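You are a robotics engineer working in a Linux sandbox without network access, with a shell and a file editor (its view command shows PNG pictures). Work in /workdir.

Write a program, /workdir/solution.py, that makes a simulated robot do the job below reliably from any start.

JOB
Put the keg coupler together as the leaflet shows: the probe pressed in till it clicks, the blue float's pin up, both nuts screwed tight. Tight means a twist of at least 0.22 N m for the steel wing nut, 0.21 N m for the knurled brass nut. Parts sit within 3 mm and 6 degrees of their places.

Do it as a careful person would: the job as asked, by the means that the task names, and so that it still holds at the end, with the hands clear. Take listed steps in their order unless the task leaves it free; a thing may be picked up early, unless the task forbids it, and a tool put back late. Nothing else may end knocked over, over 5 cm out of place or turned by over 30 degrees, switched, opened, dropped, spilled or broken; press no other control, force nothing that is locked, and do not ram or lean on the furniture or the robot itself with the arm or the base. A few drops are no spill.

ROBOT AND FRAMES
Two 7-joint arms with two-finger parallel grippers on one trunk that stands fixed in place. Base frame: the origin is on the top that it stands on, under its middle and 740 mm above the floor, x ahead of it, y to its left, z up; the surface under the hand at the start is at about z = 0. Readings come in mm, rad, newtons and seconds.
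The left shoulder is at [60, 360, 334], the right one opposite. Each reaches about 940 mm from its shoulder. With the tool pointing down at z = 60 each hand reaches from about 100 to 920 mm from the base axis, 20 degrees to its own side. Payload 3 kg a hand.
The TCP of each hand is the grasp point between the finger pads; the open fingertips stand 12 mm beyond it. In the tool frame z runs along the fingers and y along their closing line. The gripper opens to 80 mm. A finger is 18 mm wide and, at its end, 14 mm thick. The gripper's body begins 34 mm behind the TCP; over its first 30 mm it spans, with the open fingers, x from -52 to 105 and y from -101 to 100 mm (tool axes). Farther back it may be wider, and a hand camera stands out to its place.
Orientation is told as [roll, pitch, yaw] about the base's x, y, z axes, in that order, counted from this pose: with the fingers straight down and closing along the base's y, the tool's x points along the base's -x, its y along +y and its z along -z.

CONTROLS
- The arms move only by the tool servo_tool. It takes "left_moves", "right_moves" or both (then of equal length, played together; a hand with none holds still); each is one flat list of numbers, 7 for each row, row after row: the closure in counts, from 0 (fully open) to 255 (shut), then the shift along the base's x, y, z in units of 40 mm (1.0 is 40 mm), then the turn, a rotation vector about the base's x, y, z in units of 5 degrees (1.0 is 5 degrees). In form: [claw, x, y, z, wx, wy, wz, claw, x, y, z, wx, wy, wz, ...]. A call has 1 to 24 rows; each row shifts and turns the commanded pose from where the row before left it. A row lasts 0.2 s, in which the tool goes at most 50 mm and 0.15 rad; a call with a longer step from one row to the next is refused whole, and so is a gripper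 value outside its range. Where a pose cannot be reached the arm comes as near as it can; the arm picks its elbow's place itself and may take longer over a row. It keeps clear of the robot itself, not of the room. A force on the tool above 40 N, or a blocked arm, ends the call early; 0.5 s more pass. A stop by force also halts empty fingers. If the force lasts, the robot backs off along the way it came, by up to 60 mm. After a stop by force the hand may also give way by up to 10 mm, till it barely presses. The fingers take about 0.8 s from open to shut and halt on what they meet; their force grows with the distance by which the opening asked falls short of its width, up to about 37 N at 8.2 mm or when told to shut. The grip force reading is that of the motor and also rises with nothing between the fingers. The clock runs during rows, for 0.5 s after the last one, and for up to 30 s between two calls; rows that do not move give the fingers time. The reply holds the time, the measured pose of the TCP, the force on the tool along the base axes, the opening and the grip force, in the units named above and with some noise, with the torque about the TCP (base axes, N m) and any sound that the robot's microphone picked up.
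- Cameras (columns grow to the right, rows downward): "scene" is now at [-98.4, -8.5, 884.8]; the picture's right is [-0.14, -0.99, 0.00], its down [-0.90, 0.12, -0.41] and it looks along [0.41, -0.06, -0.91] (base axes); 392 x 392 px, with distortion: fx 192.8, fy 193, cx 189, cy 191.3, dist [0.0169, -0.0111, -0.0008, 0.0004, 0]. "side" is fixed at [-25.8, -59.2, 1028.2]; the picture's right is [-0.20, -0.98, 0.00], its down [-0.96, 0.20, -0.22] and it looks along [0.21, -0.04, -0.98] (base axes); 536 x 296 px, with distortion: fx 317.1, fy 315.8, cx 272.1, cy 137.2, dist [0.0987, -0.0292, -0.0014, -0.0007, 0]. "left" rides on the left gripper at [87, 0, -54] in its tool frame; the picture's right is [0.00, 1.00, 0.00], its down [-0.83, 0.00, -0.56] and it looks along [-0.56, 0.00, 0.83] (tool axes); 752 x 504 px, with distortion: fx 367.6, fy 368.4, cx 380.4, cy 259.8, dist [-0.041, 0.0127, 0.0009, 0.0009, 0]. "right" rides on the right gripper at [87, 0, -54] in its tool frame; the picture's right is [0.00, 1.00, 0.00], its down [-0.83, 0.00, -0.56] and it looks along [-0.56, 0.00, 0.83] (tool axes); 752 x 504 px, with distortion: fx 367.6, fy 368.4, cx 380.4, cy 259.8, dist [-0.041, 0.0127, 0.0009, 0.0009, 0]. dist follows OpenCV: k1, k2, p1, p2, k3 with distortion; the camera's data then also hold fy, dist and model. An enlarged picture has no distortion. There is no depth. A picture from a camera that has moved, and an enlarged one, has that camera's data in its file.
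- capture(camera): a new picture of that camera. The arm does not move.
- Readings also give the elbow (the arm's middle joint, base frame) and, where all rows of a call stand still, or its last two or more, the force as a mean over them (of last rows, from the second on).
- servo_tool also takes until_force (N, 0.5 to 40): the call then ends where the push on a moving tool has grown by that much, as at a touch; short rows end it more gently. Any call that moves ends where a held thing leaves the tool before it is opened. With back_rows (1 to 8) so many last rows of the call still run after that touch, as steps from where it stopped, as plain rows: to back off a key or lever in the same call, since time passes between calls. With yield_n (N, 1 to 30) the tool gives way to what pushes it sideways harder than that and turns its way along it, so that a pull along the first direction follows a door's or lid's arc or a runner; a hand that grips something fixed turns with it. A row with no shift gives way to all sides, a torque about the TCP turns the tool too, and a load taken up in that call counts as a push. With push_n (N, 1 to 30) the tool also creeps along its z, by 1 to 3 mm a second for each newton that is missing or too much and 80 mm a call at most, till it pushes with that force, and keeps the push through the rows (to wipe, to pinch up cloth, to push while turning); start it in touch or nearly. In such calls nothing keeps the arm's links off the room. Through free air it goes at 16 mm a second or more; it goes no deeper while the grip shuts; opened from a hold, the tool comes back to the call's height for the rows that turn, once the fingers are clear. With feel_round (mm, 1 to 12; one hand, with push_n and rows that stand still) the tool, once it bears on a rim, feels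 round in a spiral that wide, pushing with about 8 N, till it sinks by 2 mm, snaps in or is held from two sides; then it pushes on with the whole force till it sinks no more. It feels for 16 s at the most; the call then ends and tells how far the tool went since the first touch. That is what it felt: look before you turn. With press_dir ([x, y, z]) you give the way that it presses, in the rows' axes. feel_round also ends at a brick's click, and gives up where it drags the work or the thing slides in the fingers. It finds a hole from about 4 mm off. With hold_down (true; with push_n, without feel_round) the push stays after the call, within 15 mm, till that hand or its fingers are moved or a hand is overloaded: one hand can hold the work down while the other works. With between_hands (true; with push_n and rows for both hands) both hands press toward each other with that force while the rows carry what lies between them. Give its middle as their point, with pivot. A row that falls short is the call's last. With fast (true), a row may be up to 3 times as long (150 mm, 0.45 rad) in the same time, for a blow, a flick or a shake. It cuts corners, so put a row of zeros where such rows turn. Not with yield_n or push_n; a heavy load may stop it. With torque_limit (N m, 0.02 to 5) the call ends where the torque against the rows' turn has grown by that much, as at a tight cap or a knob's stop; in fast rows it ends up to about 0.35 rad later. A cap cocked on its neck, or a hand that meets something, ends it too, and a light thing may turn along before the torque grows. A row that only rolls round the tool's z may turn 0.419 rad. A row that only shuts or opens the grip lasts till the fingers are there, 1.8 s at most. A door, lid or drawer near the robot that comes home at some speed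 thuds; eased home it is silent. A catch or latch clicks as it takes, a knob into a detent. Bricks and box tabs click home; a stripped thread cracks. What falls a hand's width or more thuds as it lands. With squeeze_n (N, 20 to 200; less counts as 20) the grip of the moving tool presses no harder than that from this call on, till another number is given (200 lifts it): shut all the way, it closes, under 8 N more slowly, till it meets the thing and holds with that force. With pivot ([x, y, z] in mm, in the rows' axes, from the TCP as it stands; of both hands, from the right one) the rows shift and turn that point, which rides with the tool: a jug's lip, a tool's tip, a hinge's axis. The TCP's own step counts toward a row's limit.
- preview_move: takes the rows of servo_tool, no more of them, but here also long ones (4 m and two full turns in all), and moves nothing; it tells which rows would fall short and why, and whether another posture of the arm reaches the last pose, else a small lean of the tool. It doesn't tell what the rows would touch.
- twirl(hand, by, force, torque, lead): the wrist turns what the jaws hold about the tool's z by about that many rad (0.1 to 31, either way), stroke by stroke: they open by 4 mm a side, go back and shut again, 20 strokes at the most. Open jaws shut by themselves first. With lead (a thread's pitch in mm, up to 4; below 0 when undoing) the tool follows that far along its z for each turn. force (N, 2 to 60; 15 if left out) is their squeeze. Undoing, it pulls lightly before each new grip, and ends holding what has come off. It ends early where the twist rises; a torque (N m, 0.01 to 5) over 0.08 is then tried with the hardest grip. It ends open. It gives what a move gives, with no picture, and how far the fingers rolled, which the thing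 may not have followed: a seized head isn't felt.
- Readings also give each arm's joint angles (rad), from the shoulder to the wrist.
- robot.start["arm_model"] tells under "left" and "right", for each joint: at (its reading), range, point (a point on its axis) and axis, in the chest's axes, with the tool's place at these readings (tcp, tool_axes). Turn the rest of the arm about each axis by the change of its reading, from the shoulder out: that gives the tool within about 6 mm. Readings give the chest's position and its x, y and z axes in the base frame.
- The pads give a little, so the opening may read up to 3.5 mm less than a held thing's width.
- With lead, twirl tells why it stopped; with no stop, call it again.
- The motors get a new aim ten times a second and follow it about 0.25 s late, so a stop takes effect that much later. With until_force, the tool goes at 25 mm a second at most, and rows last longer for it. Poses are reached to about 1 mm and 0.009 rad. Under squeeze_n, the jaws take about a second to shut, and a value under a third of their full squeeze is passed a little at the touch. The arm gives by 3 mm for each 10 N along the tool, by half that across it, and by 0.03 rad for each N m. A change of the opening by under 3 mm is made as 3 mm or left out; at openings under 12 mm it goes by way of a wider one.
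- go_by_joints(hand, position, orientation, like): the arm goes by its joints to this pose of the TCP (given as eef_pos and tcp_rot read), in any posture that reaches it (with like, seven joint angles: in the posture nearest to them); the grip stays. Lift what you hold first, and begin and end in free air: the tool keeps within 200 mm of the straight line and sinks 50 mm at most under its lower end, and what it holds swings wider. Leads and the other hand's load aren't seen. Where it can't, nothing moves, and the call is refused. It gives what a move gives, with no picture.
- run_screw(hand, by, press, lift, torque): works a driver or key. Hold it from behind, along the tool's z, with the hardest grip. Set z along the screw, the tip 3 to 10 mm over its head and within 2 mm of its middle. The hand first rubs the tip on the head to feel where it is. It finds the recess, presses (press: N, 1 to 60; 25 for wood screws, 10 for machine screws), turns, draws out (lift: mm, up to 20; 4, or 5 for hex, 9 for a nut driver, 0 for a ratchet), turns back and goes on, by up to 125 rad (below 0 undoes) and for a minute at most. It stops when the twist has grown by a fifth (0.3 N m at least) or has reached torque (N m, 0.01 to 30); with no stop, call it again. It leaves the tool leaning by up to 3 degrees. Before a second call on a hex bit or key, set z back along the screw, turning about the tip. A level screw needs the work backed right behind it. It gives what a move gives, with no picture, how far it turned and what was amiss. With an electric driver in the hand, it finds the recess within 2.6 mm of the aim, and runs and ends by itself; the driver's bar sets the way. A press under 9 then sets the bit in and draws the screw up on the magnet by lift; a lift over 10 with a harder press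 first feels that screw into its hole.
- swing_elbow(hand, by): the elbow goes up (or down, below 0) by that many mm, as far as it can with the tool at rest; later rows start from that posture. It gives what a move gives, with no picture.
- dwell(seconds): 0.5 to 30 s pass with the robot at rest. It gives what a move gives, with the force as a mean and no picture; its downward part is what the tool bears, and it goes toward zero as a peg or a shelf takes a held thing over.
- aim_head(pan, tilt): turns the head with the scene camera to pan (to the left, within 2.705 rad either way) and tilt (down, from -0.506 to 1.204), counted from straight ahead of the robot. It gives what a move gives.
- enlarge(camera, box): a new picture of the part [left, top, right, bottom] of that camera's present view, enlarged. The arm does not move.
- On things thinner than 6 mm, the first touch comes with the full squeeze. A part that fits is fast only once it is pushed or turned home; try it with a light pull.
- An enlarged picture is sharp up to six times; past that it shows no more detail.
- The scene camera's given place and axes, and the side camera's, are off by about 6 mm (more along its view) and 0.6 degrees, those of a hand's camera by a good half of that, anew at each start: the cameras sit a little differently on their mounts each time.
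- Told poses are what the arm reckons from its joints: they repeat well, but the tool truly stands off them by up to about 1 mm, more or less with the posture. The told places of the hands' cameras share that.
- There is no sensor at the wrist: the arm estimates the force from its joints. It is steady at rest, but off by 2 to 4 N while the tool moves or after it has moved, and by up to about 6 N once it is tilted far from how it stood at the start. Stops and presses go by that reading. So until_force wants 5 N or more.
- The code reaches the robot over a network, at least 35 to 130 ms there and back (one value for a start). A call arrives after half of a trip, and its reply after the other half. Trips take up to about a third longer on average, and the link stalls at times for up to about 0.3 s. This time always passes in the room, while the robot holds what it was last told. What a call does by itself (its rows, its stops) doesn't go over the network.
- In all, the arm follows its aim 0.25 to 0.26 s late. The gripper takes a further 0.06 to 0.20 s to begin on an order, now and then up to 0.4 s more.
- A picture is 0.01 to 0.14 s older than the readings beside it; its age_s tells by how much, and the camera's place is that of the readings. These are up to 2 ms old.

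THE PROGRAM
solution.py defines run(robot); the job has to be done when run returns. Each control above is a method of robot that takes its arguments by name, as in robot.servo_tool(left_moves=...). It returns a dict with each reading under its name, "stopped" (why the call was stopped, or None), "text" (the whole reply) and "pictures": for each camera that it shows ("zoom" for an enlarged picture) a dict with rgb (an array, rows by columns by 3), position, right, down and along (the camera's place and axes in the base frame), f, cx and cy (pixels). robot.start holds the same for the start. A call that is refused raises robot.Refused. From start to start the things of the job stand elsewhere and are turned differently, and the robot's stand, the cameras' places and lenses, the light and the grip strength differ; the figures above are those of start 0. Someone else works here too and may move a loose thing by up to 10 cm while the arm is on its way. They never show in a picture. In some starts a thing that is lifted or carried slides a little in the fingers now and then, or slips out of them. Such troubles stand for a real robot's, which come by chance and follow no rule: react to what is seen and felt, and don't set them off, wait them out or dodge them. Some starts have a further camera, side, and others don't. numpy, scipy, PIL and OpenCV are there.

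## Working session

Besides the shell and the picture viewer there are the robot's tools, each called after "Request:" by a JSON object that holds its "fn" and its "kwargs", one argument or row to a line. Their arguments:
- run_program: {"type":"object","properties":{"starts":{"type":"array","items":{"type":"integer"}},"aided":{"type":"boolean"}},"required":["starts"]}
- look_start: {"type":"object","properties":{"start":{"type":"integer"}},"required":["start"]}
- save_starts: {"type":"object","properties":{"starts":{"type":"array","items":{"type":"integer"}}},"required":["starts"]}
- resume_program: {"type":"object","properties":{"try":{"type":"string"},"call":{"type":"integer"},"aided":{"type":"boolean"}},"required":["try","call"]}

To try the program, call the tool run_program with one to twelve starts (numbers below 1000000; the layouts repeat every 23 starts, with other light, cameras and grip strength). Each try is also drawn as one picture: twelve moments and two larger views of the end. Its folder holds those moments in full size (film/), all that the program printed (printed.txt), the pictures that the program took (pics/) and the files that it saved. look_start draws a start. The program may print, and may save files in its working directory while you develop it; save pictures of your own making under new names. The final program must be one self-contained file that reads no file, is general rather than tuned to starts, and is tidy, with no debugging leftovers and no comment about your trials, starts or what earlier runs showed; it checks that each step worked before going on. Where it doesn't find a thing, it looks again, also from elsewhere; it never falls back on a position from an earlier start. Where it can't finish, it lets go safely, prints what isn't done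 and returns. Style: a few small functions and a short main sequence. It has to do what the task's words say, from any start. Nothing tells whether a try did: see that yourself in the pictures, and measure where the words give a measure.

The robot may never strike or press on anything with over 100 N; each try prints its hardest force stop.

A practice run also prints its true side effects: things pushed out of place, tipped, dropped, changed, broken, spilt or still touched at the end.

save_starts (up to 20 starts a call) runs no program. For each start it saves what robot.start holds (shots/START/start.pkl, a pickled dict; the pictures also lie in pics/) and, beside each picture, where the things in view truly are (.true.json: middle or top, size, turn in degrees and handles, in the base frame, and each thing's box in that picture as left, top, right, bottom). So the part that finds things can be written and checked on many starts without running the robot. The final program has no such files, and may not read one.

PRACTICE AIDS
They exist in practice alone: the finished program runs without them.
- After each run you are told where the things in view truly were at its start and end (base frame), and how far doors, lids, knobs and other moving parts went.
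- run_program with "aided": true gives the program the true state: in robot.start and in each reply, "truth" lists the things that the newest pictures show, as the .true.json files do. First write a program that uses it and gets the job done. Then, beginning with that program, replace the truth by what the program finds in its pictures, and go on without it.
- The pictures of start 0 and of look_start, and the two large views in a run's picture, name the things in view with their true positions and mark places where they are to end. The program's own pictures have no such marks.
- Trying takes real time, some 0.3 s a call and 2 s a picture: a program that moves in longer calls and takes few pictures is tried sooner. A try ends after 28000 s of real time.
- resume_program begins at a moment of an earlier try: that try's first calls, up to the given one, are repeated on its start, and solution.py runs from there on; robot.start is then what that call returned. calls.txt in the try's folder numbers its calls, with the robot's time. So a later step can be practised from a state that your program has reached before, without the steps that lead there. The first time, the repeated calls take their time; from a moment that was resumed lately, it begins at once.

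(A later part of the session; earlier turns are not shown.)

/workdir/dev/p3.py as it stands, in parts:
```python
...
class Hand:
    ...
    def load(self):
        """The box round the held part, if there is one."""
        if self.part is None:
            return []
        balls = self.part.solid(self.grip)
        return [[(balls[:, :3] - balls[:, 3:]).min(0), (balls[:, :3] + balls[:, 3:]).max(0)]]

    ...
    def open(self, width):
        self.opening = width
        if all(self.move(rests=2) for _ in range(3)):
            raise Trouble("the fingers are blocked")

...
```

Request:
{"fn": "run_program", "kwargs": {
  "starts": [139,140,141,142,143,144,145,146,147,148,149,150],
  "aided": true
}}

```text
start 139: the program ran to its end; ended at 1488 s after 1023 calls; force stops 0; side effects: none; picture: runs/038_start139/film.png
truly, at the start (base frame, mm): blue check float middle [332.0, 271.0, 13.0], turned 3.0 degrees; black seal middle [132.0, 81.0, 28.0], turned 86.0 degrees; steel hose tail middle [195.0, -144.0, 43.0], turned 71.0 degrees; red gas valve middle [353.0, -316.0, 10.0], turned -3.0 degrees; brass hose tail middle [179.0, -191.0, 39.0], turned 71.0 degrees; steel probe middle [151.0, 245.0, 13.0], turned 154.0 degrees; steel wing nut middle [335.0, 188.0, 10.0], turned -93.0 degrees; knurled brass nut middle [378.0, 100.0, 10.0], turned 173.0 degrees; leaflet middle [526.0, -237.0, 133.0], turned -84.0 degrees; gas parts holder middle [195.0, -144.0, 17.0], turned -109.0 degrees
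truly, at the end (base frame, mm): blue check float middle [330.0, -50.0, 103.0], turned -49.0 degrees; black seal middle [330.0, -50.0, 124.0], turned -22.0 degrees; steel hose tail middle [331.0, -50.0, 144.0], turned 130.0 degrees; red gas valve middle [330.0, -111.0, 85.0], turned 29.0 degrees; brass hose tail middle [330.0, -111.0, 109.0], turned 85.0 degrees; steel probe middle [330.0, -50.0, 82.0], turned -48.0 degrees; steel wing nut middle [330.0, -50.0, 126.0], turned -122.0 degrees; knurled brass nut middle [330.0, -110.0, 92.0], turned 94.0 degrees
mount steel probe - it does not go in
Done.

start 140: the program ran to its end; ended at 1569 s after 989 calls; force stops 0; side effects: none; picture: runs/038_start140/film.png
truly, at the start (base frame, mm): blue check float middle [428.0, 92.0, 13.0], turned -34.0 degrees; black seal middle [281.0, 136.0, 28.0], turned 107.0 degrees; steel hose tail middle [247.0, -264.0, 43.0], turned 122.0 degrees; red gas valve middle [235.0, -47.0, 10.0], turned 11.0 degrees; brass hose tail middle [274.0, -307.0, 39.0], turned 122.0 degrees; steel probe middle [429.0, 40.0, 13.0], turned 40.0 degrees; steel wing nut middle [431.0, 206.0, 10.0], turned -136.0 degrees; knurled brass nut middle [364.0, -238.0, 10.0], turned -25.0 degrees; leaflet middle [550.0, -250.0, 133.0], turned -91.0 degrees; gas parts holder middle [247.0, -264.0, 17.0], turned -58.0 degrees
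truly, at the end (base frame, mm): blue check float middle [330.0, -50.0, 103.0], turned -52.0 degrees; black seal middle [330.0, -50.0, 124.0], turned 47.0 degrees; steel hose tail middle [330.0, -50.0, 144.0], turned 169.0 degrees; red gas valve middle [330.0, -110.0, 85.0], turned 44.0 degrees; brass hose tail middle [331.0, -110.0, 109.0], turned 143.0 degrees; steel probe middle [330.0, -50.0, 82.0], turned -142.0 degrees; steel wing nut middle [330.0, -50.0, 125.0], turned 117.0 degrees; knurled brass nut middle [330.0, -110.0, 92.0], turned -35.0 degrees
Done.

start 141: the program ran to its end; ended at 1442 s after 992 calls; force stops 0; side effects: none; picture: runs/038_start141/film.png
truly, at the start (base frame, mm): blue check float middle [214.0, -26.0, 13.0], turned -148.0 degrees; black seal middle [276.0, 131.0, 28.0], turned 65.0 degrees; steel hose tail middle [285.0, -307.0, 43.0], turned 62.0 degrees; red gas valve middle [222.0, 40.0, 10.0], turned 120.0 degrees; brass hose tail middle [262.0, -352.0, 39.0], turned 62.0 degrees; steel probe middle [250.0, 311.0, 13.0], turned 64.0 degrees; steel wing nut middle [448.0, 21.0, 10.0], turned -137.0 degrees; knurled brass nut middle [159.0, -262.0, 10.0], turned 55.0 degrees; gas parts holder middle [285.0, -307.0, 17.0], turned -118.0 degrees; leaflet middle [564.0, -250.0, 133.0], turned -94.0 degrees; black linen tray middle [440.0, -660.0, 18.0], turned -90.0 degrees; yellow tea towel middle [209.0, -726.0, 25.0], its own corners [[202.0, -689.0, 1.0], [239.0, -615.0, 13.0], [174.0, -676.0, 1.0], [172.0, -875.0, 1.0]], 21% lying open
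truly, at the end (base frame, mm): blue check float middle [330.0, -50.0, 103.0], turned -168.0 degrees; black seal middle [330.0, -50.0, 124.0], turned 118.0 degrees; steel hose tail middle [330.0, -50.0, 144.0], turned 99.0 degrees; red gas valve middle [330.0, -109.0, 85.0], turned 178.0 degrees; brass hose tail middle [330.0, -109.0, 109.0], turned 87.0 degrees; steel probe middle [330.0, -50.0, 82.0], turned 116.0 degrees; steel wing nut middle [330.0, -50.0, 126.0], turned -89.0 degrees; knurled brass nut middle [330.0, -110.0, 92.0], turned -49.0 degrees
mount black seal - stopped in row 2 (right hand): the held thing left the tool; the commanded pose is now the measured one
mount black seal - stopped in row 2 (right hand): the held thing left the tool; the commanded pose is now the measured one
mount black seal - it is not in its place yet
Done.

start 142: the program ran to its end; ended at 1432 s after 884 calls; force stops 0; side effects: none; picture: runs/038_start142/film.png
truly, at the start (base frame, mm): blue check float middle [484.0, 56.0, 13.0], turned -13.0 degrees; black seal middle [317.0, 180.0, 28.0], turned 124.0 degrees; steel hose tail middle [335.0, -237.0, 43.0], turned 64.0 degrees; red gas valve middle [437.0, -204.0, 10.0], turned -121.0 degrees; brass hose tail middle [313.0, -282.0, 39.0], turned 64.0 degrees; steel probe middle [215.0, -23.0, 13.0], turned 159.0 degrees; steel wing nut middle [318.0, 79.0, 10.0], turned -117.0 degrees; knurled brass nut middle [433.0, -276.0, 10.0], turned -98.0 degrees; leaflet middle [595.0, -263.0, 133.0], turned -95.0 degrees; gas parts holder middle [335.0, -237.0, 17.0], turned -116.0 degrees
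truly, at the end (base frame, mm): blue check float middle [380.0, -50.0, 103.0], turned -31.0 degrees; black seal middle [380.0, -50.0, 124.0], turned 41.0 degrees; steel hose tail middle [380.0, -49.0, 144.0], turned 130.0 degrees; red gas valve middle [380.0, -110.0, 85.0], turned 108.0 degrees; brass hose tail middle [379.0, -110.0, 109.0], turned 54.0 degrees; steel probe middle [380.0, -50.0, 82.0], turned -145.0 degrees; steel wing nut middle [380.0, -50.0, 126.0], turned 177.0 degrees; knurled brass nut middle [380.0, -110.0, 92.0], turned -153.0 degrees
mount red valve - it is not properly in the fingers
Done.

start 143: the program ran to its end; ended at 1216 s after 820 calls; force stops 0; side effects: none; picture: runs/038_start143/film.png
truly, at the start (base frame, mm): blue check float middle [313.0, 250.0, 13.0], turned -28.0 degrees; black seal middle [216.0, 144.0, 28.0], turned 81.0 degrees; steel hose tail middle [314.0, -280.0, 43.0], turned 99.0 degrees; red gas valve middle [178.0, -29.0, 10.0], turned 103.0 degrees; brass hose tail middle [322.0, -329.0, 39.0], turned 99.0 degrees; steel probe middle [200.0, 46.0, 13.0], turned -145.0 degrees; steel wing nut middle [476.0, 119.0, 10.0], turned 5.0 degrees; knurled brass nut middle [450.0, -256.0, 10.0], turned 63.0 degrees; leaflet middle [612.0, -263.0, 133.0], turned -92.0 degrees; gas parts holder middle [314.0, -280.0, 17.0], turned -81.0 degrees; black linen tray middle [440.0, -660.0, 18.0], turned -90.0 degrees
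truly, at the end (base frame, mm): blue check float middle [331.0, -50.0, 103.0], turned -47.0 degrees; black seal middle [330.0, -50.0, 124.0], turned 132.0 degrees; steel hose tail middle [330.0, -51.0, 144.0], turned 89.0 degrees; red gas valve middle [330.0, -110.0, 85.0], turned 89.0 degrees; brass hose tail middle [330.0, -111.0, 109.0], turned 76.0 degrees; steel probe middle [330.0, -50.0, 82.0], turned -36.0 degrees; steel wing nut middle [330.0, -50.0, 126.0], turned -144.0 degrees; knurled brass nut middle [330.0, -110.0, 92.0], turned 27.0 degrees
Done.

start 144: the program ran to its end; ended at 1338 s after 886 calls; force stops 0; side effects: none; picture: runs/038_start144/film.png
truly, at the start (base frame, mm): steel hose tail middle [120.0, -137.0, 43.0], turned 119.0 degrees; brass hose tail middle [144.0, -181.0, 39.0], turned 119.0 degrees; steel probe middle [245.0, -37.0, 15.0], turned -86.0 degrees; steel wing nut middle [348.0, 138.0, 10.0], turned 48.0 degrees; knurled brass nut middle [387.0, 57.0, 10.0], turned -180.0 degrees; leaflet middle [566.0, -248.0, 133.0], turned -104.0 degrees
truly, at the end (base frame, mm): steel hose tail middle [330.0, -51.0, 144.0], turned 178.0 degrees; red gas valve middle [330.0, -110.0, 85.0], turned -47.0 degrees; brass hose tail middle [330.0, -110.0, 109.0], turned -82.0 degrees; steel probe middle [330.0, -50.0, 82.0], turned 135.0 degrees; steel wing nut middle [330.0, -50.0, 126.0], turned -6.0 degrees; knurled brass nut middle [330.0, -110.0, 92.0], turned 175.0 degrees
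mount steel wing nut - stopped in row 3 (right hand): the held thing left the tool; the commanded pose is now the measured one
mount brass hose tail - the left arm was stopped on its way
Done.

start 145: the program ran to its end; ended at 1221 s after 754 calls; force stops 0; side effects: none; picture: runs/038_start145/film.png
truly, at the start (base frame, mm): blue check float middle [185.0, -125.0, 13.0], turned 31.0 degrees; black seal middle [169.0, 92.0, 28.0], turned 121.0 degrees; steel hose tail middle [301.0, -280.0, 43.0], turned 121.0 degrees; red gas valve middle [249.0, -154.0, 10.0], turned 1.0 degrees; brass hose tail middle [326.0, -323.0, 39.0], turned 121.0 degrees; steel probe middle [368.0, 109.0, 13.0], turned 47.0 degrees; steel wing nut middle [266.0, 109.0, 10.0], turned 118.0 degrees; knurled brass nut middle [443.0, -70.0, 10.0], turned -7.0 degrees; leaflet middle [602.0, -258.0, 133.0], turned -85.0 degrees; black linen tray middle [440.0, -660.0, 18.0], turned -90.0 degrees; gas parts holder middle [301.0, -280.0, 17.0], turned -59.0 degrees; beer parts holder middle [143.0, 135.0, 16.0], turned -59.0 degrees
truly, at the end (base frame, mm): blue check float middle [330.0, -50.0, 103.0], turned 81.0 degrees; black seal middle [330.0, -50.0, 124.0], turned 72.0 degrees; steel hose tail middle [330.0, -50.0, 144.0], turned -179.0 degrees; red gas valve middle [331.0, -110.0, 85.0], turned -58.0 degrees; brass hose tail middle [331.0, -110.0, 109.0], turned 117.0 degrees; steel probe middle [330.0, -50.0, 82.0], turned 139.0 degrees; steel wing nut middle [330.0, -50.0, 126.0], turned 56.0 degrees; knurled brass nut middle [330.0, -110.0, 92.0], turned -17.0 degrees
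Done.

start 146: the program ran to its end; ended at 1191 s after 757 calls; force stops 0; side effects: none; picture: runs/038_start146/film.png
truly, at the start (base frame, mm): black seal middle [199.0, 127.0, 28.0], turned 72.0 degrees; steel hose tail middle [359.0, -299.0, 43.0], turned 119.0 degrees; red gas valve middle [378.0, -9.0, 18.0], turned -157.0 degrees; brass hose tail middle [383.0, -343.0, 39.0], turned 119.0 degrees; steel probe middle [387.0, 104.0, 13.0], turned 114.0 degrees; steel wing nut middle [433.0, -77.0, 10.0], turned -12.0 degrees; knurled brass nut middle [201.0, -109.0, 10.0], turned -119.0 degrees; leaflet middle [593.0, -257.0, 133.0], turned -91.0 degrees; gas parts holder middle [359.0, -299.0, 17.0], turned -61.0 degrees; beer parts holder middle [215.0, 175.0, 16.0], turned -108.0 degrees
truly, at the end (base frame, mm): black seal middle [330.0, -49.0, 124.0], turned -49.0 degrees; steel hose tail middle [331.0, -49.0, 144.0], turned 149.0 degrees; red gas valve middle [330.0, -110.0, 85.0], turned 141.0 degrees; brass hose tail middle [331.0, -110.0, 109.0], turned 87.0 degrees; steel probe middle [330.0, -50.0, 82.0], turned 123.0 degrees; steel wing nut middle [330.0, -50.0, 126.0], turned -80.0 degrees; knurled brass nut middle [330.0, -110.0, 92.0], turned -91.0 degrees
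Done.

start 147: the program ran to its end; ended at 1278 s after 781 calls; force stops 0; side effects: none; picture: runs/038_start147/film.png
truly, at the start (base frame, mm): blue check float middle [437.0, 80.0, 13.0], turned 148.0 degrees; black seal middle [233.0, 118.0, 28.0], turned 125.0 degrees; steel hose tail middle [244.0, -240.0, 43.0], turned 57.0 degrees; red gas valve middle [244.0, 27.0, 10.0], turned 73.0 degrees; brass hose tail middle [217.0, -282.0, 39.0], turned 57.0 degrees; steel probe middle [112.0, 186.0, 13.0], turned -139.0 degrees; steel wing nut middle [469.0, 244.0, 10.0], turned 155.0 degrees; knurled brass nut middle [408.0, -190.0, 10.0], turned 70.0 degrees; leaflet middle [603.0, -251.0, 133.0], turned -85.0 degrees; gas parts holder middle [244.0, -240.0, 17.0], turned -123.0 degrees
truly, at the end (base frame, mm): blue check float middle [379.0, -50.0, 103.0], turned 90.0 degrees; black seal middle [380.0, -50.0, 124.0], turned 79.0 degrees; steel hose tail middle [380.0, -50.0, 144.0], turned 119.0 degrees; red gas valve middle [380.0, -110.0, 85.0], turned 117.0 degrees; brass hose tail middle [380.0, -110.0, 109.0], turned 97.0 degrees; steel probe middle [380.0, -50.0, 82.0], turned -156.0 degrees; steel wing nut middle [380.0, -50.0, 126.0], turned 86.0 degrees; knurled brass nut middle [380.0, -110.0, 92.0], turned 53.0 degrees
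mount red valve - it is not properly in the fingers
Done.

start 148: the program ran to its end; ended at 1199 s after 726 calls; force stops 0; side effects: none; picture: runs/038_start148/film.png
truly, at the start (base frame, mm): blue check float middle [348.0, 229.0, 13.0], turned -35.0 degrees; black seal middle [291.0, 112.0, 28.0], turned 99.0 degrees; steel hose tail middle [313.0, -246.0, 43.0], turned 100.0 degrees; red gas valve middle [164.0, -267.0, 10.0], turned 53.0 degrees; brass hose tail middle [322.0, -295.0, 39.0], turned 100.0 degrees; steel probe middle [247.0, -62.0, 15.0], turned 151.0 degrees; steel wing nut middle [158.0, 106.0, 10.0], turned 70.0 degrees; knurled brass nut middle [399.0, -222.0, 10.0], turned -76.0 degrees; leaflet middle [549.0, -259.0, 133.0], turned -93.0 degrees; gas parts holder middle [313.0, -246.0, 17.0], turned -80.0 degrees; beer parts holder middle [284.0, 161.0, 16.0], turned -81.0 degrees
truly, at the end (base frame, mm): blue check float middle [330.0, -51.0, 103.0], turned -77.0 degrees; black seal middle [330.0, -50.0, 124.0], turned 101.0 degrees; steel hose tail middle [330.0, -50.0, 144.0], turned 130.0 degrees; red gas valve middle [330.0, -111.0, 85.0], turned -50.0 degrees; brass hose tail middle [330.0, -110.0, 109.0], turned 119.0 degrees; steel probe middle [330.0, -50.0, 82.0], turned -45.0 degrees; steel wing nut middle [330.0, -50.0, 125.0], turned -22.0 degrees; knurled brass nut middle [330.0, -110.0, 92.0], turned -135.0 degrees
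Done.

start 149: the program ran to its end; ended at 1285 s after 865 calls; force stops 0; side effects: none; picture: runs/038_start149/film.png
truly, at the start (base frame, mm): blue check float middle [219.0, 53.0, 6.0], turned -148.0 degrees; black seal middle [191.0, 103.0, 28.0], turned 123.0 degrees; steel hose tail middle [154.0, -195.0, 43.0], turned 97.0 degrees; red gas valve middle [179.0, 0.0, 10.0], turned -177.0 degrees; brass hose tail middle [160.0, -245.0, 39.0], turned 97.0 degrees; steel probe middle [82.0, 135.0, 13.0], turned -113.0 degrees; steel wing nut middle [335.0, 181.0, 10.0], turned -64.0 degrees; knurled brass nut middle [334.0, -250.0, 10.0], turned 119.0 degrees; leaflet middle [528.0, -256.0, 133.0], turned -91.0 degrees; black linen tray middle [440.0, -660.0, 18.0], turned -90.0 degrees
truly, at the end (base frame, mm): blue check float middle [330.0, -50.0, 103.0], turned -120.0 degrees; black seal middle [330.0, -50.0, 124.0], turned 99.0 degrees; steel hose tail middle [330.0, -50.0, 144.0], turned 98.0 degrees; red gas valve middle [331.0, -110.0, 85.0], turned -98.0 degrees; brass hose tail middle [331.0, -110.0, 109.0], turned -12.0 degrees; steel probe middle [330.0, -50.0, 82.0], turned 115.0 degrees; steel wing nut middle [330.0, -50.0, 126.0], turned -116.0 degrees; knurled brass nut middle [330.0, -110.0, 92.0], turned 110.0 degrees
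mount knurled brass nut - it is not where it was
Done.

start 150: the program ran to its end; ended at 1563 s after 928 calls; force stops 0; side effects: none; picture: runs/038_start150/film.png
truly, at the start (base frame, mm): black seal middle [279.0, 110.0, 28.0], turned 76.0 degrees; steel hose tail middle [352.0, -313.0, 43.0], turned 80.0 degrees; red gas valve middle [419.0, -5.0, 10.0], turned 123.0 degrees; brass hose tail middle [344.0, -362.0, 39.0], turned 80.0 degrees; steel probe middle [141.0, -14.0, 13.0], turned 171.0 degrees; steel wing nut middle [409.0, 201.0, 10.0], turned -32.0 degrees; knurled brass nut middle [197.0, -57.0, 10.0], turned -89.0 degrees; leaflet middle [594.0, -251.0, 133.0], turned -99.0 degrees; gas parts holder middle [352.0, -313.0, 17.0], turned -100.0 degrees; black linen tray middle [440.0, -660.0, 18.0], turned -90.0 degrees; beer parts holder middle [291.0, 158.0, 16.0], turned -104.0 degrees
truly, at the end (base frame, mm): black seal middle [330.0, -50.0, 124.0], turned 74.0 degrees; steel hose tail middle [330.0, -50.0, 144.0], turned 55.0 degrees; red gas valve middle [330.0, -110.0, 85.0], turned 178.0 degrees; brass hose tail middle [330.0, -111.0, 109.0], turned 86.0 degrees; steel probe middle [330.0, -50.0, 82.0], turned -36.0 degrees; steel wing nut middle [330.0, -50.0, 126.0], turned -59.0 degrees; knurled brass nut middle [330.0, -110.0, 92.0], turned -99.0 degrees
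mount steel hose tail - the left arm was stopped on its way
mount steel hose tail - it is nowhere to be seen
Done.
```

```bash
cd /workdir/runs; for s in $(seq 139 150); do echo "== $s"; grep -E "TROUBLE|EVENT|REFUSED|NOT SEATED|POSTURE|END" 038_start$s/notes.txt | grep -v -E "snap|click|twirl|read<wind|wind<tighten" | cut -c1-190 | head -14; done
```

```text
== 139
[21 c55] EVENT move<examine<take right hand out of reach, approached as far as the arm can: row 4 (row 4: the arm would meet the robot's body; short by 0.0 mm and 0.087 rad)
[30 c216] TROUBLE it does not go in
[75 c640] EVENT move<screw<wind stopped in row 18 (left hand): the torque grew by the amount asked; the commanded pose is now the measured one
[75 c646] EVENT move<screw<wind stopped in row 4 (left hand): the torque grew by the amount asked; the commanded pose is now the measured one
== 140
[63 c391] POSTURE off 0.16 travel<go<approach
[63 c441] EVENT move<screw<wind stopped in row 8 (left hand): the torque grew by the amount asked; the commanded pose is now the measured one
[63 c447] EVENT move<screw<wind stopped in row 5 (left hand): the torque grew by the amount asked; the commanded pose is now the measured one
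[75 c541] POSTURE off 0.16 travel<go<approach
[75 c542] POSTURE off 0.21 travel<go<approach
[75 c543] POSTURE off 0.27 travel<go<approach
[75 c544] POSTURE off 0.31 travel<go<approach
[75 c545] POSTURE off 0.37 travel<go<approach
[75 c546] POSTURE off 0.42 travel<go<approach
[75 c547] POSTURE off 0.47 travel<go<approach
[75 c548] POSTURE off 0.52 travel<go<approach
[75 c549] POSTURE off 0.57 travel<go<approach
[75 c550] POSTURE off 0.23 travel<go<approach
[75 c557] POSTURE off 0.16 travel<go<approach
== 141
[23 c76] POSTURE off 0.18 travel<go<approach
[23 c77] POSTURE off 0.22 travel<go<approach
[31 c143] POSTURE off 0.17 travel<go<approach
[31 c144] POSTURE off 0.2 travel<go<approach
[44 c234] EVENT move<<genexpr><open stopped in row 2 (right hand): the held thing left the tool; the commanded pose is now the measured one
[44 c234] TROUBLE stopped in row 2 (right hand): the held thing left the tool; the commanded pose is now the measured one
[65 c306] EVENT move<<genexpr><open stopped in row 2 (right hand): the held thing left the tool; the commanded pose is now the measured one
[65 c306] TROUBLE stopped in row 2 (right hand): the held thing left the tool; the commanded pose is now the measured one
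[85 c413] TROUBLE it is not in its place yet
[116 c633] EVENT move<screw<wind stopped in row 13 (left hand): the torque grew by the amount asked; the commanded pose is now the measured one
[116 c639] EVENT move<screw<wind stopped in row 4 (left hand): the torque grew by the amount asked; the commanded pose is now the measured one
[127 c729] EVENT move<examine<take left hand out of reach, approached as far as the arm can: row 7 (row 7: the arm would meet the robot's body; short by 0.0 mm and 0.122 rad)
[135 c778] EVENT move<examine<take left hand out of reach, approached as far as the arm can: row 8 (row 8: the arm would meet the robot's body; short by 0.0 mm and 0.07 rad)
[142 c970] EVENT move<screw<wind stopped in row 6 (left hand): the torque grew by the amount asked; the commanded pose is now the measured one
== 142
[43 c214] NOT SEATED SEAL
[61 c380] EVENT move<screw<wind stopped in row 24 (left hand): the torque grew by the amount asked; the commanded pose is now the measured one
[61 c386] EVENT move<screw<wind stopped in row 4 (left hand): the torque grew by the amount asked; the commanded pose is now the measured one
[66 c416] TROUBLE it is not properly in the fingers
== 143
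[65 c448] EVENT move<screw<wind stopped in row 19 (left hand): the torque grew by the amount asked; the commanded pose is now the measured one
[65 c454] EVENT move<screw<wind stopped in row 4 (left hand): the torque grew by the amount asked; the commanded pose is now the measured one
[90 c739] EVENT move<screw<wind stopped in row 9 (left hand): the torque grew by the amount asked; the commanded pose is now the measured one
[90 c757] EVENT move<screw<wind stopped in row 6 (left hand): the torque grew by the amount asked; the commanded pose is now the measured one
== 144
[20 c46] POSTURE off 0.18 travel<go<approach
[29 c163] EVENT move<examine<take right hand out of reach, approached as far as the arm can: row 6 (row 6: the arm would meet the robot's body; short by 0.0 mm and 0.105 rad)
[36 c208] POSTURE off 0.16 travel<go<approach
[36 c209] POSTURE off 0.22 travel<go<approach
[54 c316] EVENT move<take<mount stopped in row 3 (right hand): the held thing left the tool; the commanded pose is now the measured one
[54 c316] TROUBLE stopped in row 3 (right hand): the held thing left the tool; the commanded pose is now the measured one
[67 c440] EVENT move<screw<wind stopped in row 24 (left hand): the torque grew by the amount asked; the commanded pose is now the measured one
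[67 c446] EVENT move<screw<wind stopped in row 4 (left hand): the torque grew by the amount asked; the commanded pose is now the measured one
[71 c488] POSTURE off 0.19 travel<go<approach
[71 c489] POSTURE off 0.25 travel<go<approach
[74 c521] POSTURE off 0.29 travel<go<approach
[79 c552] EVENT travel<go<approach heard: thud | stopped (left hand): the held thing left the tool; the commanded pose is now the measured one
[79 c552] TROUBLE the left arm was stopped on its way
[81 c562] NOT SEATED BRASS_TAIL
== 145
[26 c105] POSTURE off 0.15 travel<go<approach
[26 c106] POSTURE off 0.16 travel<go<approach
[26 c107] POSTURE off 0.18 travel<go<approach
[63 c404] EVENT move<screw<wind stopped in row 21 (left hand): the torque grew by the amount asked; the commanded pose is now the measured one
[63 c410] EVENT move<screw<wind stopped in row 4 (left hand): the torque grew by the amount asked; the commanded pose is now the measured one
== 146
[42 c167] POSTURE off 0.2 travel<go<approach
[42 c168] POSTURE off 0.24 travel<go<approach
[55 c247] NOT SEATED SEAL
[73 c415] EVENT move<screw<wind stopped in row 11 (left hand): the torque grew by the amount asked; the commanded pose is now the measured one
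[73 c421] EVENT move<screw<wind stopped in row 4 (left hand): the torque grew by the amount asked; the commanded pose is now the measured one
[103 c737] EVENT move<screw<wind stopped in row 6 (left hand): the torque grew by the amount asked; the commanded pose is now the measured one
== 147
[42 c162] POSTURE off 0.22 travel<go<approach
[79 c431] EVENT move<screw<wind stopped in row 12 (left hand): the torque grew by the amount asked; the commanded pose is now the measured one
[79 c437] EVENT move<screw<wind stopped in row 4 (left hand): the torque grew by the amount asked; the commanded pose is now the measured one
[84 c467] TROUBLE it is not properly in the fingers
[92 c521] POSTURE off 0.16 travel<go<approach
[98 c556] EVENT move<examine<take left hand out of reach, approached as far as the arm can: row 9 (row 9: the arm would meet the robot's body; short by 0.0 mm and 0.122 rad)
== 148
[67 c261] NOT SEATED SEAL
[85 c426] EVENT move<screw<wind stopped in row 24 (left hand): the torque grew by the amount asked; the commanded pose is now the measured one
[85 c438] EVENT move<screw<wind stopped in row 3 (left hand): the torque grew by the amount asked; the commanded pose is now the measured one
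[88 c457] EVENT move<examine<take left hand out of reach, approached as far as the arm can: row 9 (row 9: the arm would meet the robot's body; short by 0.0 mm and 0.087 rad)
[110 c705] EVENT move<screw<wind stopped in row 4 (left hand): the torque grew by the amount asked; the commanded pose is now the measured one
== 149
[31 c92] POSTURE off 0.19 travel<go<approach
[83 c199] EVENT move<examine<take right hand out of reach, approached as far as the arm can: row 6 (row 6: the arm would meet the robot's body; short by 0.0 mm and 0.07 rad)
[96 c346] NOT SEATED SEAL
[114 c511] EVENT move<screw<wind stopped in row 14 (left hand): the torque grew by the amount asked; the commanded pose is now the measured one
[114 c517] EVENT move<screw<wind stopped in row 5 (left hand): the torque grew by the amount asked; the commanded pose is now the measured one
[125 c582] EVENT move<examine<take left hand out of reach, approached as far as the arm can: row 9 (row 9: the arm would meet the robot's body; short by 0.0 mm and 0.122 rad)
[134 c633] TROUBLE it is not where it was
[146 c845] EVENT move<screw<wind stopped in row 3 (left hand): the torque grew by the amount asked; the commanded pose is now the measured one
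== 150
[45 c242] NOT SEATED SEAL
[50 c278] EVENT travel<go<approach heard: thud
[50 c279] EVENT travel<go<approach stopped (left hand): the held thing left the tool; the commanded pose is now the measured one
[50 c279] TROUBLE the left arm was stopped on its way
[52 c289] NOT SEATED STEEL_TAIL
[110 c362] TROUBLE it is nowhere to be seen
[110 c369] POSTURE off 0.16 travel<go<approach
[112 c375] NOT SEATED STEEL_TAIL
[137 c514] POSTURE off 0.15 travel<go<approach
[139 c575] EVENT move<screw<wind stopped in row 4 (left hand): the torque grew by the amount asked; the commanded pose is now the measured one
[139 c581] EVENT move<screw<wind stopped in row 4 (left hand): the torque grew by the amount asked; the commanded pose is now the measured one
[164 c848] EVENT move<screw<wind stopped in row 13 (left hand): the torque grew by the amount asked; the commanded pose is now the measured one
[164 c866] EVENT move<screw<wind stopped in row 5 (left hand): the torque grew by the amount asked; the commanded pose is now the measured one
[164 c908] EVENT move<screw<wind stopped in row 6 (left hand): the torque grew by the amount asked; the commanded pose is now the measured one
```

```bash
cd /workdir/dev; cat > /tmp/g.py <<'EOF'
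import pickle,numpy as np
np.set_printoptions(precision=2,suppress=True,linewidth=200)
go=pickle.load(open('/workdir/runs/038_start140/log.pkl','rb'))['go']
d=np.array([np.abs(np.array(g[2])-g[1]).max() for g in go]); k=d.argmax()
for g in go[k-12:k+14]: print(np.array(g[1]),np.array(g[2])-g[1],round(g[3],1))
EOF
python3 /tmp/g.py; grep -c POSTURE ../runs/038*/notes.txt;  grep -h POSTURE ../runs/038*/notes.txt | awk '{print $5}' | sort -n | tail -20 | xargs; grep -h POSTURE ../runs/037*/notes.txt | awk '{print $5}' | sort -n | tail -20 | xargs
```

```text
[ 1.2   0.25 -0.14  2.3   0.5   0.79 -0.68] [ 0.02  0.   -0.03 -0.    0.01  0.   -0.  ] 1.0
[ 1.12  0.24 -0.1   2.33  0.59  0.72 -0.54] [-0.  0.  0. -0.  0. -0.  0.] 1.0
[ 1.06  0.16 -0.06  2.36  0.63  0.71 -0.34] [ 0.05  0.   -0.05 -0.    0.01 -0.   -0.01] 1.1
[ 0.98  0.06 -0.03  2.38  0.65  0.72 -0.12] [ 0.11  0.01 -0.11 -0.01  0.01  0.01 -0.01] 1.2
[0.91 0.03 0.02 2.41 0.71 0.67 0.05] [ 0.16  0.   -0.16 -0.    0.    0.   -0.  ] 1.1
[0.84 0.02 0.06 2.44 0.8  0.6  0.19] [ 0.21  0.   -0.21 -0.    0.01  0.01 -0.01] 1.3
[0.77 0.01 0.1  2.47 0.89 0.53 0.34] [ 0.27  0.   -0.26 -0.    0.01 -0.   -0.01] 1.3
[ 0.7  -0.    0.15  2.49  0.99  0.47  0.47] [ 0.31  0.   -0.31 -0.    0.   -0.    0.  ] 1.3
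[ 0.63 -0.03  0.18  2.51  0.94  0.53  0.43] [ 0.37  0.   -0.36  0.   -0.   -0.01  0.  ] 1.5
[ 0.56 -0.02  0.22  2.52  0.91  0.57  0.37] [ 0.42  0.   -0.41  0.   -0.01 -0.01  0.01] 1.5
[0.49 0.   0.25 2.54 0.89 0.58 0.29] [ 0.47  0.   -0.46 -0.    0.   -0.    0.01] 1.6
[0.41 0.   0.29 2.56 0.84 0.61 0.25] [ 0.52  0.   -0.52 -0.    0.01  0.   -0.01] 1.7
[ 0.33 -0.02  0.33  2.58  0.77  0.66  0.23] [ 0.57  0.   -0.57  0.   -0.01 -0.01  0.01] 1.8
[ 0.25 -0.05  0.36  2.6   0.71  0.72  0.2 ] [ 0.23 -0.   -0.23  0.   -0.01 -0.01  0.01] 1.9
[ 0.17 -0.08  0.4   2.62  0.65  0.78  0.18] [ 0. -0. -0. -0. -0. -0.  0.] 1.3
[ 0.19 -0.06  0.34  2.6   0.72  0.89  0.21] [-0.03  0.    0.03 -0.    0.    0.   -0.  ] 1.0
[ 0.19 -0.06  0.31  2.59  0.75  0.95  0.24] [-0.05  0.    0.05 -0.    0.    0.    0.01] 0.9
[ 0.2  -0.06  0.28  2.59  0.78  1.01  0.27] [-0.06  0.    0.06 -0.    0.    0.    0.  ] 0.9
[ 0.21 -0.03  0.22  2.59  0.85  1.09  0.31] [-0.09 -0.    0.09 -0.    0.01  0.   -0.  ] 1.1
[ 0.22 -0.01  0.16  2.59  0.91  1.17  0.37] [-0.13  0.    0.13 -0.   -0.    0.    0.01] 0.9
[0.24 0.02 0.11 2.6  0.98 1.23 0.41] [-0.16  0.    0.16 -0.   -0.   -0.01  0.  ] 1.1
[0.25 0.09 0.06 2.61 1.06 1.27 0.44] [-0.01 -0.    0.01  0.    0.   -0.    0.  ] 1.2
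[0.27 0.15 0.   2.61 1.14 1.3  0.47] [-0.04 -0.    0.05  0.   -0.   -0.01  0.  ] 0.9
[ 0.11 -0.38  0.03  2.37  0.58  1.61 -0.2 ] [ 0.01  0.   -0.    0.   -0.   -0.    0.  ] 2.1
[ 0.   -0.9   0.    2.1   0.    1.95 -0.8 ] [ 0.02 -0.   -0.01  0.   -0.   -0.01  0.01] 1.6
[ 0.3  -0.28  0.33  2.46  0.24  1.48 -0.72] [-0.02 -0.    0.02  0.    0.    0.   -0.  ] 2.9
../runs/038_start139/notes.txt:0
../runs/038_start140/notes.txt:12
../runs/038_start141/notes.txt:4
../runs/038_start142/notes.txt:0
../runs/038_start143/notes.txt:0
../runs/038_start144/notes.txt:7
../runs/038_start145/notes.txt:3
../runs/038_start146/notes.txt:2
../runs/038_start147/notes.txt:2
../runs/038_start148/notes.txt:0
../runs/038_start149/notes.txt:1
../runs/038_start150/notes.txt:2
0.18 0.19 0.19 0.2 0.2 0.21 0.22 0.22 0.22 0.23 0.24 0.25 0.27 0.29 0.31 0.37 0.42 0.47 0.52 0.57
0.16 0.17 0.17 0.18 0.18 0.19 0.19 0.19 0.21 0.22 0.23 0.23 0.24 0.25 0.27 0.31 0.32 0.35 0.41 0.6
```

```bash
cd /workdir/runs; grep -v -E "POSTURE" 038_start141/notes.txt | awk -F'[ c\\]]' '$3>=205 && $3<=450' | grep -v find_part | cut -c1-200; echo; grep -v -E "POSTURE" 038_start149/notes.txt | awk -F'[ c\\]]' '$3>=620 && $3<=700' | cut -c1-200; grep "find_part.*BRASS_NUT" 038_start149/notes.txt | head | cut -c1-200
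```

```text
[41 c210] take loc SEAL [421.1 140.3   0.7][-0.01 -0.02  1.  ] d[0.7 0.1 0.3] v2 0.46 p0.96 err[0.  0.3 0.2] tilt0
[42 c217] grip SEAL R [-1.9  0.3 13.1][-0.02 -0.13 -0.99] d[-1.6 -0.3 -0.9] bias 0 w 16.8 [0.52, 0.51] err[-1.4 -0.7 -1. ] tilt8
[42 c217] plan lay R 3.31 [422.1 140.1  14.3][-0.02  0.05 -1.  ] w 30.8 t 0
[42 c223] plan take R 1.38 [420.5 139.1  15.9][ 0.  0. -1.] w 32.0 t 0
[44 c230] take loc SEAL [422.5 139.5   0.8][-0.04  0.07  1.  ] d[ 1.9  0.6 -1. ] v2 0.38 p0.96 err[0.4 0.6 0.3] tilt0
[44 c234] EVENT move<<genexpr><open stopped in row 2 (right hand): the held thing left the tool; the commanded pose is now the measured one
[44 c234] TROUBLE stopped in row 2 (right hand): the held thing left the tool; the commanded pose is now the measured one
[44 c234] RETRY mount SEAL t 354.9
[52 c253] plan take R 1.44 [421.5 138.4  15. ][ 0.  0. -1.] w 32.0 t 0
[54 c263] take loc SEAL [420.3 139.7   0.5][0. 0. 1.] d[-1.3  1.3 -0.4] v2 0.43 p0.96 err[-0.7  0.7 -0. ] tilt0
[55 c270] grip SEAL R [-2.6 -0.5 11.8][-0.    0.24 -0.97] d[-2.3  0.3 -2.5] bias 0 w 16.4 [0.2, 0.53] err[ 1.2  0.5 -0.4] tilt14
[55 c270] plan lay R 6.71 [437.4 139.4  14. ][ 0.    0.05 -1.  ] w 30.4 t 0
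[63 c293] plan take R 1.76 [440.7 137.   14.4][ 0.  0. -1.] w 32.0 t 0
[65 c302] take loc SEAL [438.3 139.3   0.2][0. 0. 1.] d[-2.4  2.3 -0.1] v2 0.46 p0.96 err[-0.7  0.3 -0.3] tilt0
[65 c306] EVENT move<<genexpr><open stopped in row 2 (right hand): the held thing left the tool; the commanded pose is now the measured one
[65 c306] TROUBLE stopped in row 2 (right hand): the held thing left the tool; the commanded pose is now the measured one
[65 c306] RETRY mount SEAL t 458.4
[73 c326] plan take R 1.78 [441.5 135.4  15. ][ 0.  0. -1.] w 32.0 t 0
[75 c336] take loc SEAL [440.7 137.1   0.2][0. 0. 1.] d[-0.7  1.6 -0.7] v2 0.42 p0.96 err[-0.3  0.1 -0.3] tilt0
[76 c343] grip SEAL R [-0.5 -0.1 13.1][-0.02  0.04 -1.  ] d[-0.5  0.3 -0.6] bias 0.24 w 16.4 [0.55, 0.55] err[0.7 0.5 0.8] tilt2
[76 c343] plan lay R 2.36 [420.2 139.3  13.8][-0.05  0.03 -1.  ] w 30.4 t 0
[76 c354] plan take R 1.25 [420.  139.5  15.5][ 0.  0. -1.] w 32.0 t 0
[78 c361] take loc SEAL [419.6 139.8   0.3][0.02 0.01 1.  ] d[-0.3  0.3 -1.1] v2 0.46 p0.96 err[-0.3 -0.2 -0.2] tilt0
[79 c368] grip SEAL R [-0.5  0.1 13.1][-0.02 -0.04 -1.  ] d[-0.7 -0.3 -0.9] bias 0.61 w 16.4 [0.53, 0.52] err[-0.5  1.4  0.4] tilt2
[79 c368] plan lay R 2.29 [419.6 139.4  13.7][ 0.05  0.01 -1.  ] w 30.4 t 0
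[79 c374] plan take R 1.22 [420.5 140.   14.7][ 0.  0. -1.] w 32.0 t 0
[81 c381] take loc SEAL [420.3 139.5   0.7][-0.01  0.01  1.  ] d[-0.3 -0.5  0. ] v2 0.45 p0.97 err[-0.8  0.5  0.2] tilt0
[82 c388] grip SEAL R [-1.1 -0.2 13. ][-0.02  0.1  -0.99] d[-0.7 -0.2 -1. ] bias 0.64 w 16.4 [0.54, 0.54] err[-0.3  0.5  0.4] tilt6
[82 c388] plan lay R 2.83 [420.  138.7  13.9][-0.05  0.03 -1.  ] w 30.4 t 0
[82 c394] plan take R 1.33 [420.3 138.6  14.6][ 0.  0. -1.] w 32.0 t 0
[84 c401] take loc SEAL [420.1 137.9   0.5][-0.03  0.04  1.  ] d[-0.3 -0.6  0. ] v2 0.48 p0.96 err[0.1 0.  0. ] tilt0
[85 c408] grip SEAL R [-0.6  0.4 12.5][-0.05 -0.17 -0.98] d[-0.8 -0.4 -1.5] bias 0 w 16.4 [0.54, 0.53] err[-0.   1.7 -0. ] tilt10
[85 c408] plan lay R 4.8 [419.3 139.4  14.1][ 0.05 -0.01 -1.  ] w 30.4 t 0
[85 c413] TROUBLE it is not in its place yet
[85 c413] RETRY mount SEAL t 608.0
[93 c430] plan take R 1.69 [422.4 136.5  14.6][ 0.  0. -1.] w 32.0 t 0
[95 c440] take loc SEAL [419.7 138.5   0.6][0. 0. 1.] d[-2.7  1.9  0.2] v2 0.42 p0.96 err[-0.3  0.5  0.1] tilt0
[96 c447] grip SEAL R [-0.2 -0.1 13.4][-0.02  0.04 -1.  ] d[-0.7  0.  -0.9] bias 0.38 w 16.4 [0.5, 0.5] err[0.1 0.8 0. ] tilt2
[96 c447] plan put R 5.23 [329.9 -51.1 140.9][-0.01  0.04 -1.  ] w 26.4 t 0

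[132 c623] sits fit BRASS_TAIL.crown [ 330.8 -110.3   91.8][ 0. -0.  1.] d[0. 0. 0.] v2 0.54 p0.69 err[-0.1 -0.4  1.5] tilt0
[132 c623] STEP mount BRASS_NUT t 922.0
[132 c625] plan take L 1.25 [ 335.1 -248.6   19.6][ 0.  0. -1.] w 45.0 t 0.0
[134 c633] take loc BRASS_NUT [ 343.8 -242.8    0.6][0. 0. 1.] d[ 8.7  5.8 -0. ] v2 0.05 p0.24 err[ 17.8 -42.8   0.6] tilt0
[134 c633] TROUBLE it is not where it was
[134 c633] RETRY mount BRASS_NUT t 936.5
[139 c649] find_part loc BRASS_NUT [ 327.  -198.9    0.9][0. 0. 1.] d[ 0.3  1.1 -0. ] v1 0.71 p0.67 err[1.  1.1 0.9] tilt0
[139 c649] find_part loc BRASS_NUT [ 327.3 -198.9   20. ][ 0. -0. -1.] d[0.6 1.1 0. ] v1 0.37 p0.63 err[1.3 1.1 0. ] tilt0
[139 c649] find_part loc BRASS_NUT [ 317.9 -197.7   16.1][ 0.98 -0.2  -0.01] d[1.  0.4 0.5] v1 0.17 p0.64 err[1.7 0.4 6. ] tilt0
[139 c649] plan take L 2.84 [ 327.  -198.9   19.9][ 0.  0. -1.] w 45.0 t 0.0
[140 c656] take loc BRASS_NUT [ 326.2 -200.1    0.9][0. 0. 1.] d[-0.8 -1.2  0. ] v1 0.53 p0.57 err[ 0.2 -0.1  0.9] tilt0
[141 c663] grip BRASS_NUT L [ 0.2 -0.  18.1][-0.  0. -1.] d[-0.3  0.2 -0.5] bias 0.56 w 30.3 [0.65, 0.65] err[-0.5  0.4  1.1] tilt0
[141 c663] plan put L 1.53 [ 331.  -110.5  108.6][ 0.01 -0.   -1.  ] w 40.3 t 0
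[143 c678] check_base fit BRASS_TAIL.crown [ 331.1 -110.5   91.6][-0.  0.  1.] d[ 0.2 -0.1 -0.1] v2 0.52 p0.55 err[ 0.  -0.5  1.4] tilt0
[144 c679] grip BRASS_NUT L [ 0.2 -0.  18.1][-0.  0. -1.] d[-0.  0. -0.] bias 0.58 w 30.3 [0.55, 0.55] err[-0.   0.4  1.6] tilt0
[144 c686] insert BRASS_NUT entry 129.14 depth 87.5 off [-1.8  1. ] foot 89.04 calls 7
[146 c695] sits fit BRASS_NUT [ 329.9 -110.1   87.8][0. 0. 1.] d[-0. -0.  0.] v2 0.47 p0.71 err[-0.1 -0.1  0.8] tilt0
[146 c695] STEP tighten BRASS_NUT t 1025.0
[146 c697] plan tighten L 11.22 [ 330.  -109.6  105.5][ 0.  0. -1.] w 44 t 60
[24 c37] find_part loc BRASS_NUT [ 335.1 -248.6    0.6][0. 0. 1.] d[0.6 1.7 0. ] v1 0.68 p0.60 err[1.1 1.4 0.6] tilt0
[24 c37] find_part loc BRASS_NUT [ 335.2 -248.8   20. ][ 0.  0. -1.] d[0.7 1.6 0. ] v1 0.36 p0.57 err[1.2 1.2 0. ] tilt0
[24 c37] find_part loc BRASS_NUT [ 317.2 -244.8   15.2][0.94 0.33 0.02] d[-7.9  8.9 -0.1] v1 0.2 p0.50 err[-7.4  8.5  5.4] tilt0
[139 c649] find_part loc BRASS_NUT [ 327.  -198.9    0.9][0. 0. 1.] d[ 0.3  1.1 -0. ] v1 0.71 p0.67 err[1.  1.1 0.9] tilt0
[139 c649] find_part loc BRASS_NUT [ 327.3 -198.9   20. ][ 0. -0. -1.] d[0.6 1.1 0. ] v1 0.37 p0.63 err[1.3 1.1 0. ] tilt0
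[139 c649] find_part loc BRASS_NUT [ 317.9 -197.7   16.1][ 0.98 -0.2  -0.01] d[1.  0.4 0.5] v1 0.17 p0.64 err[1.7 0.4 6. ] tilt0
```

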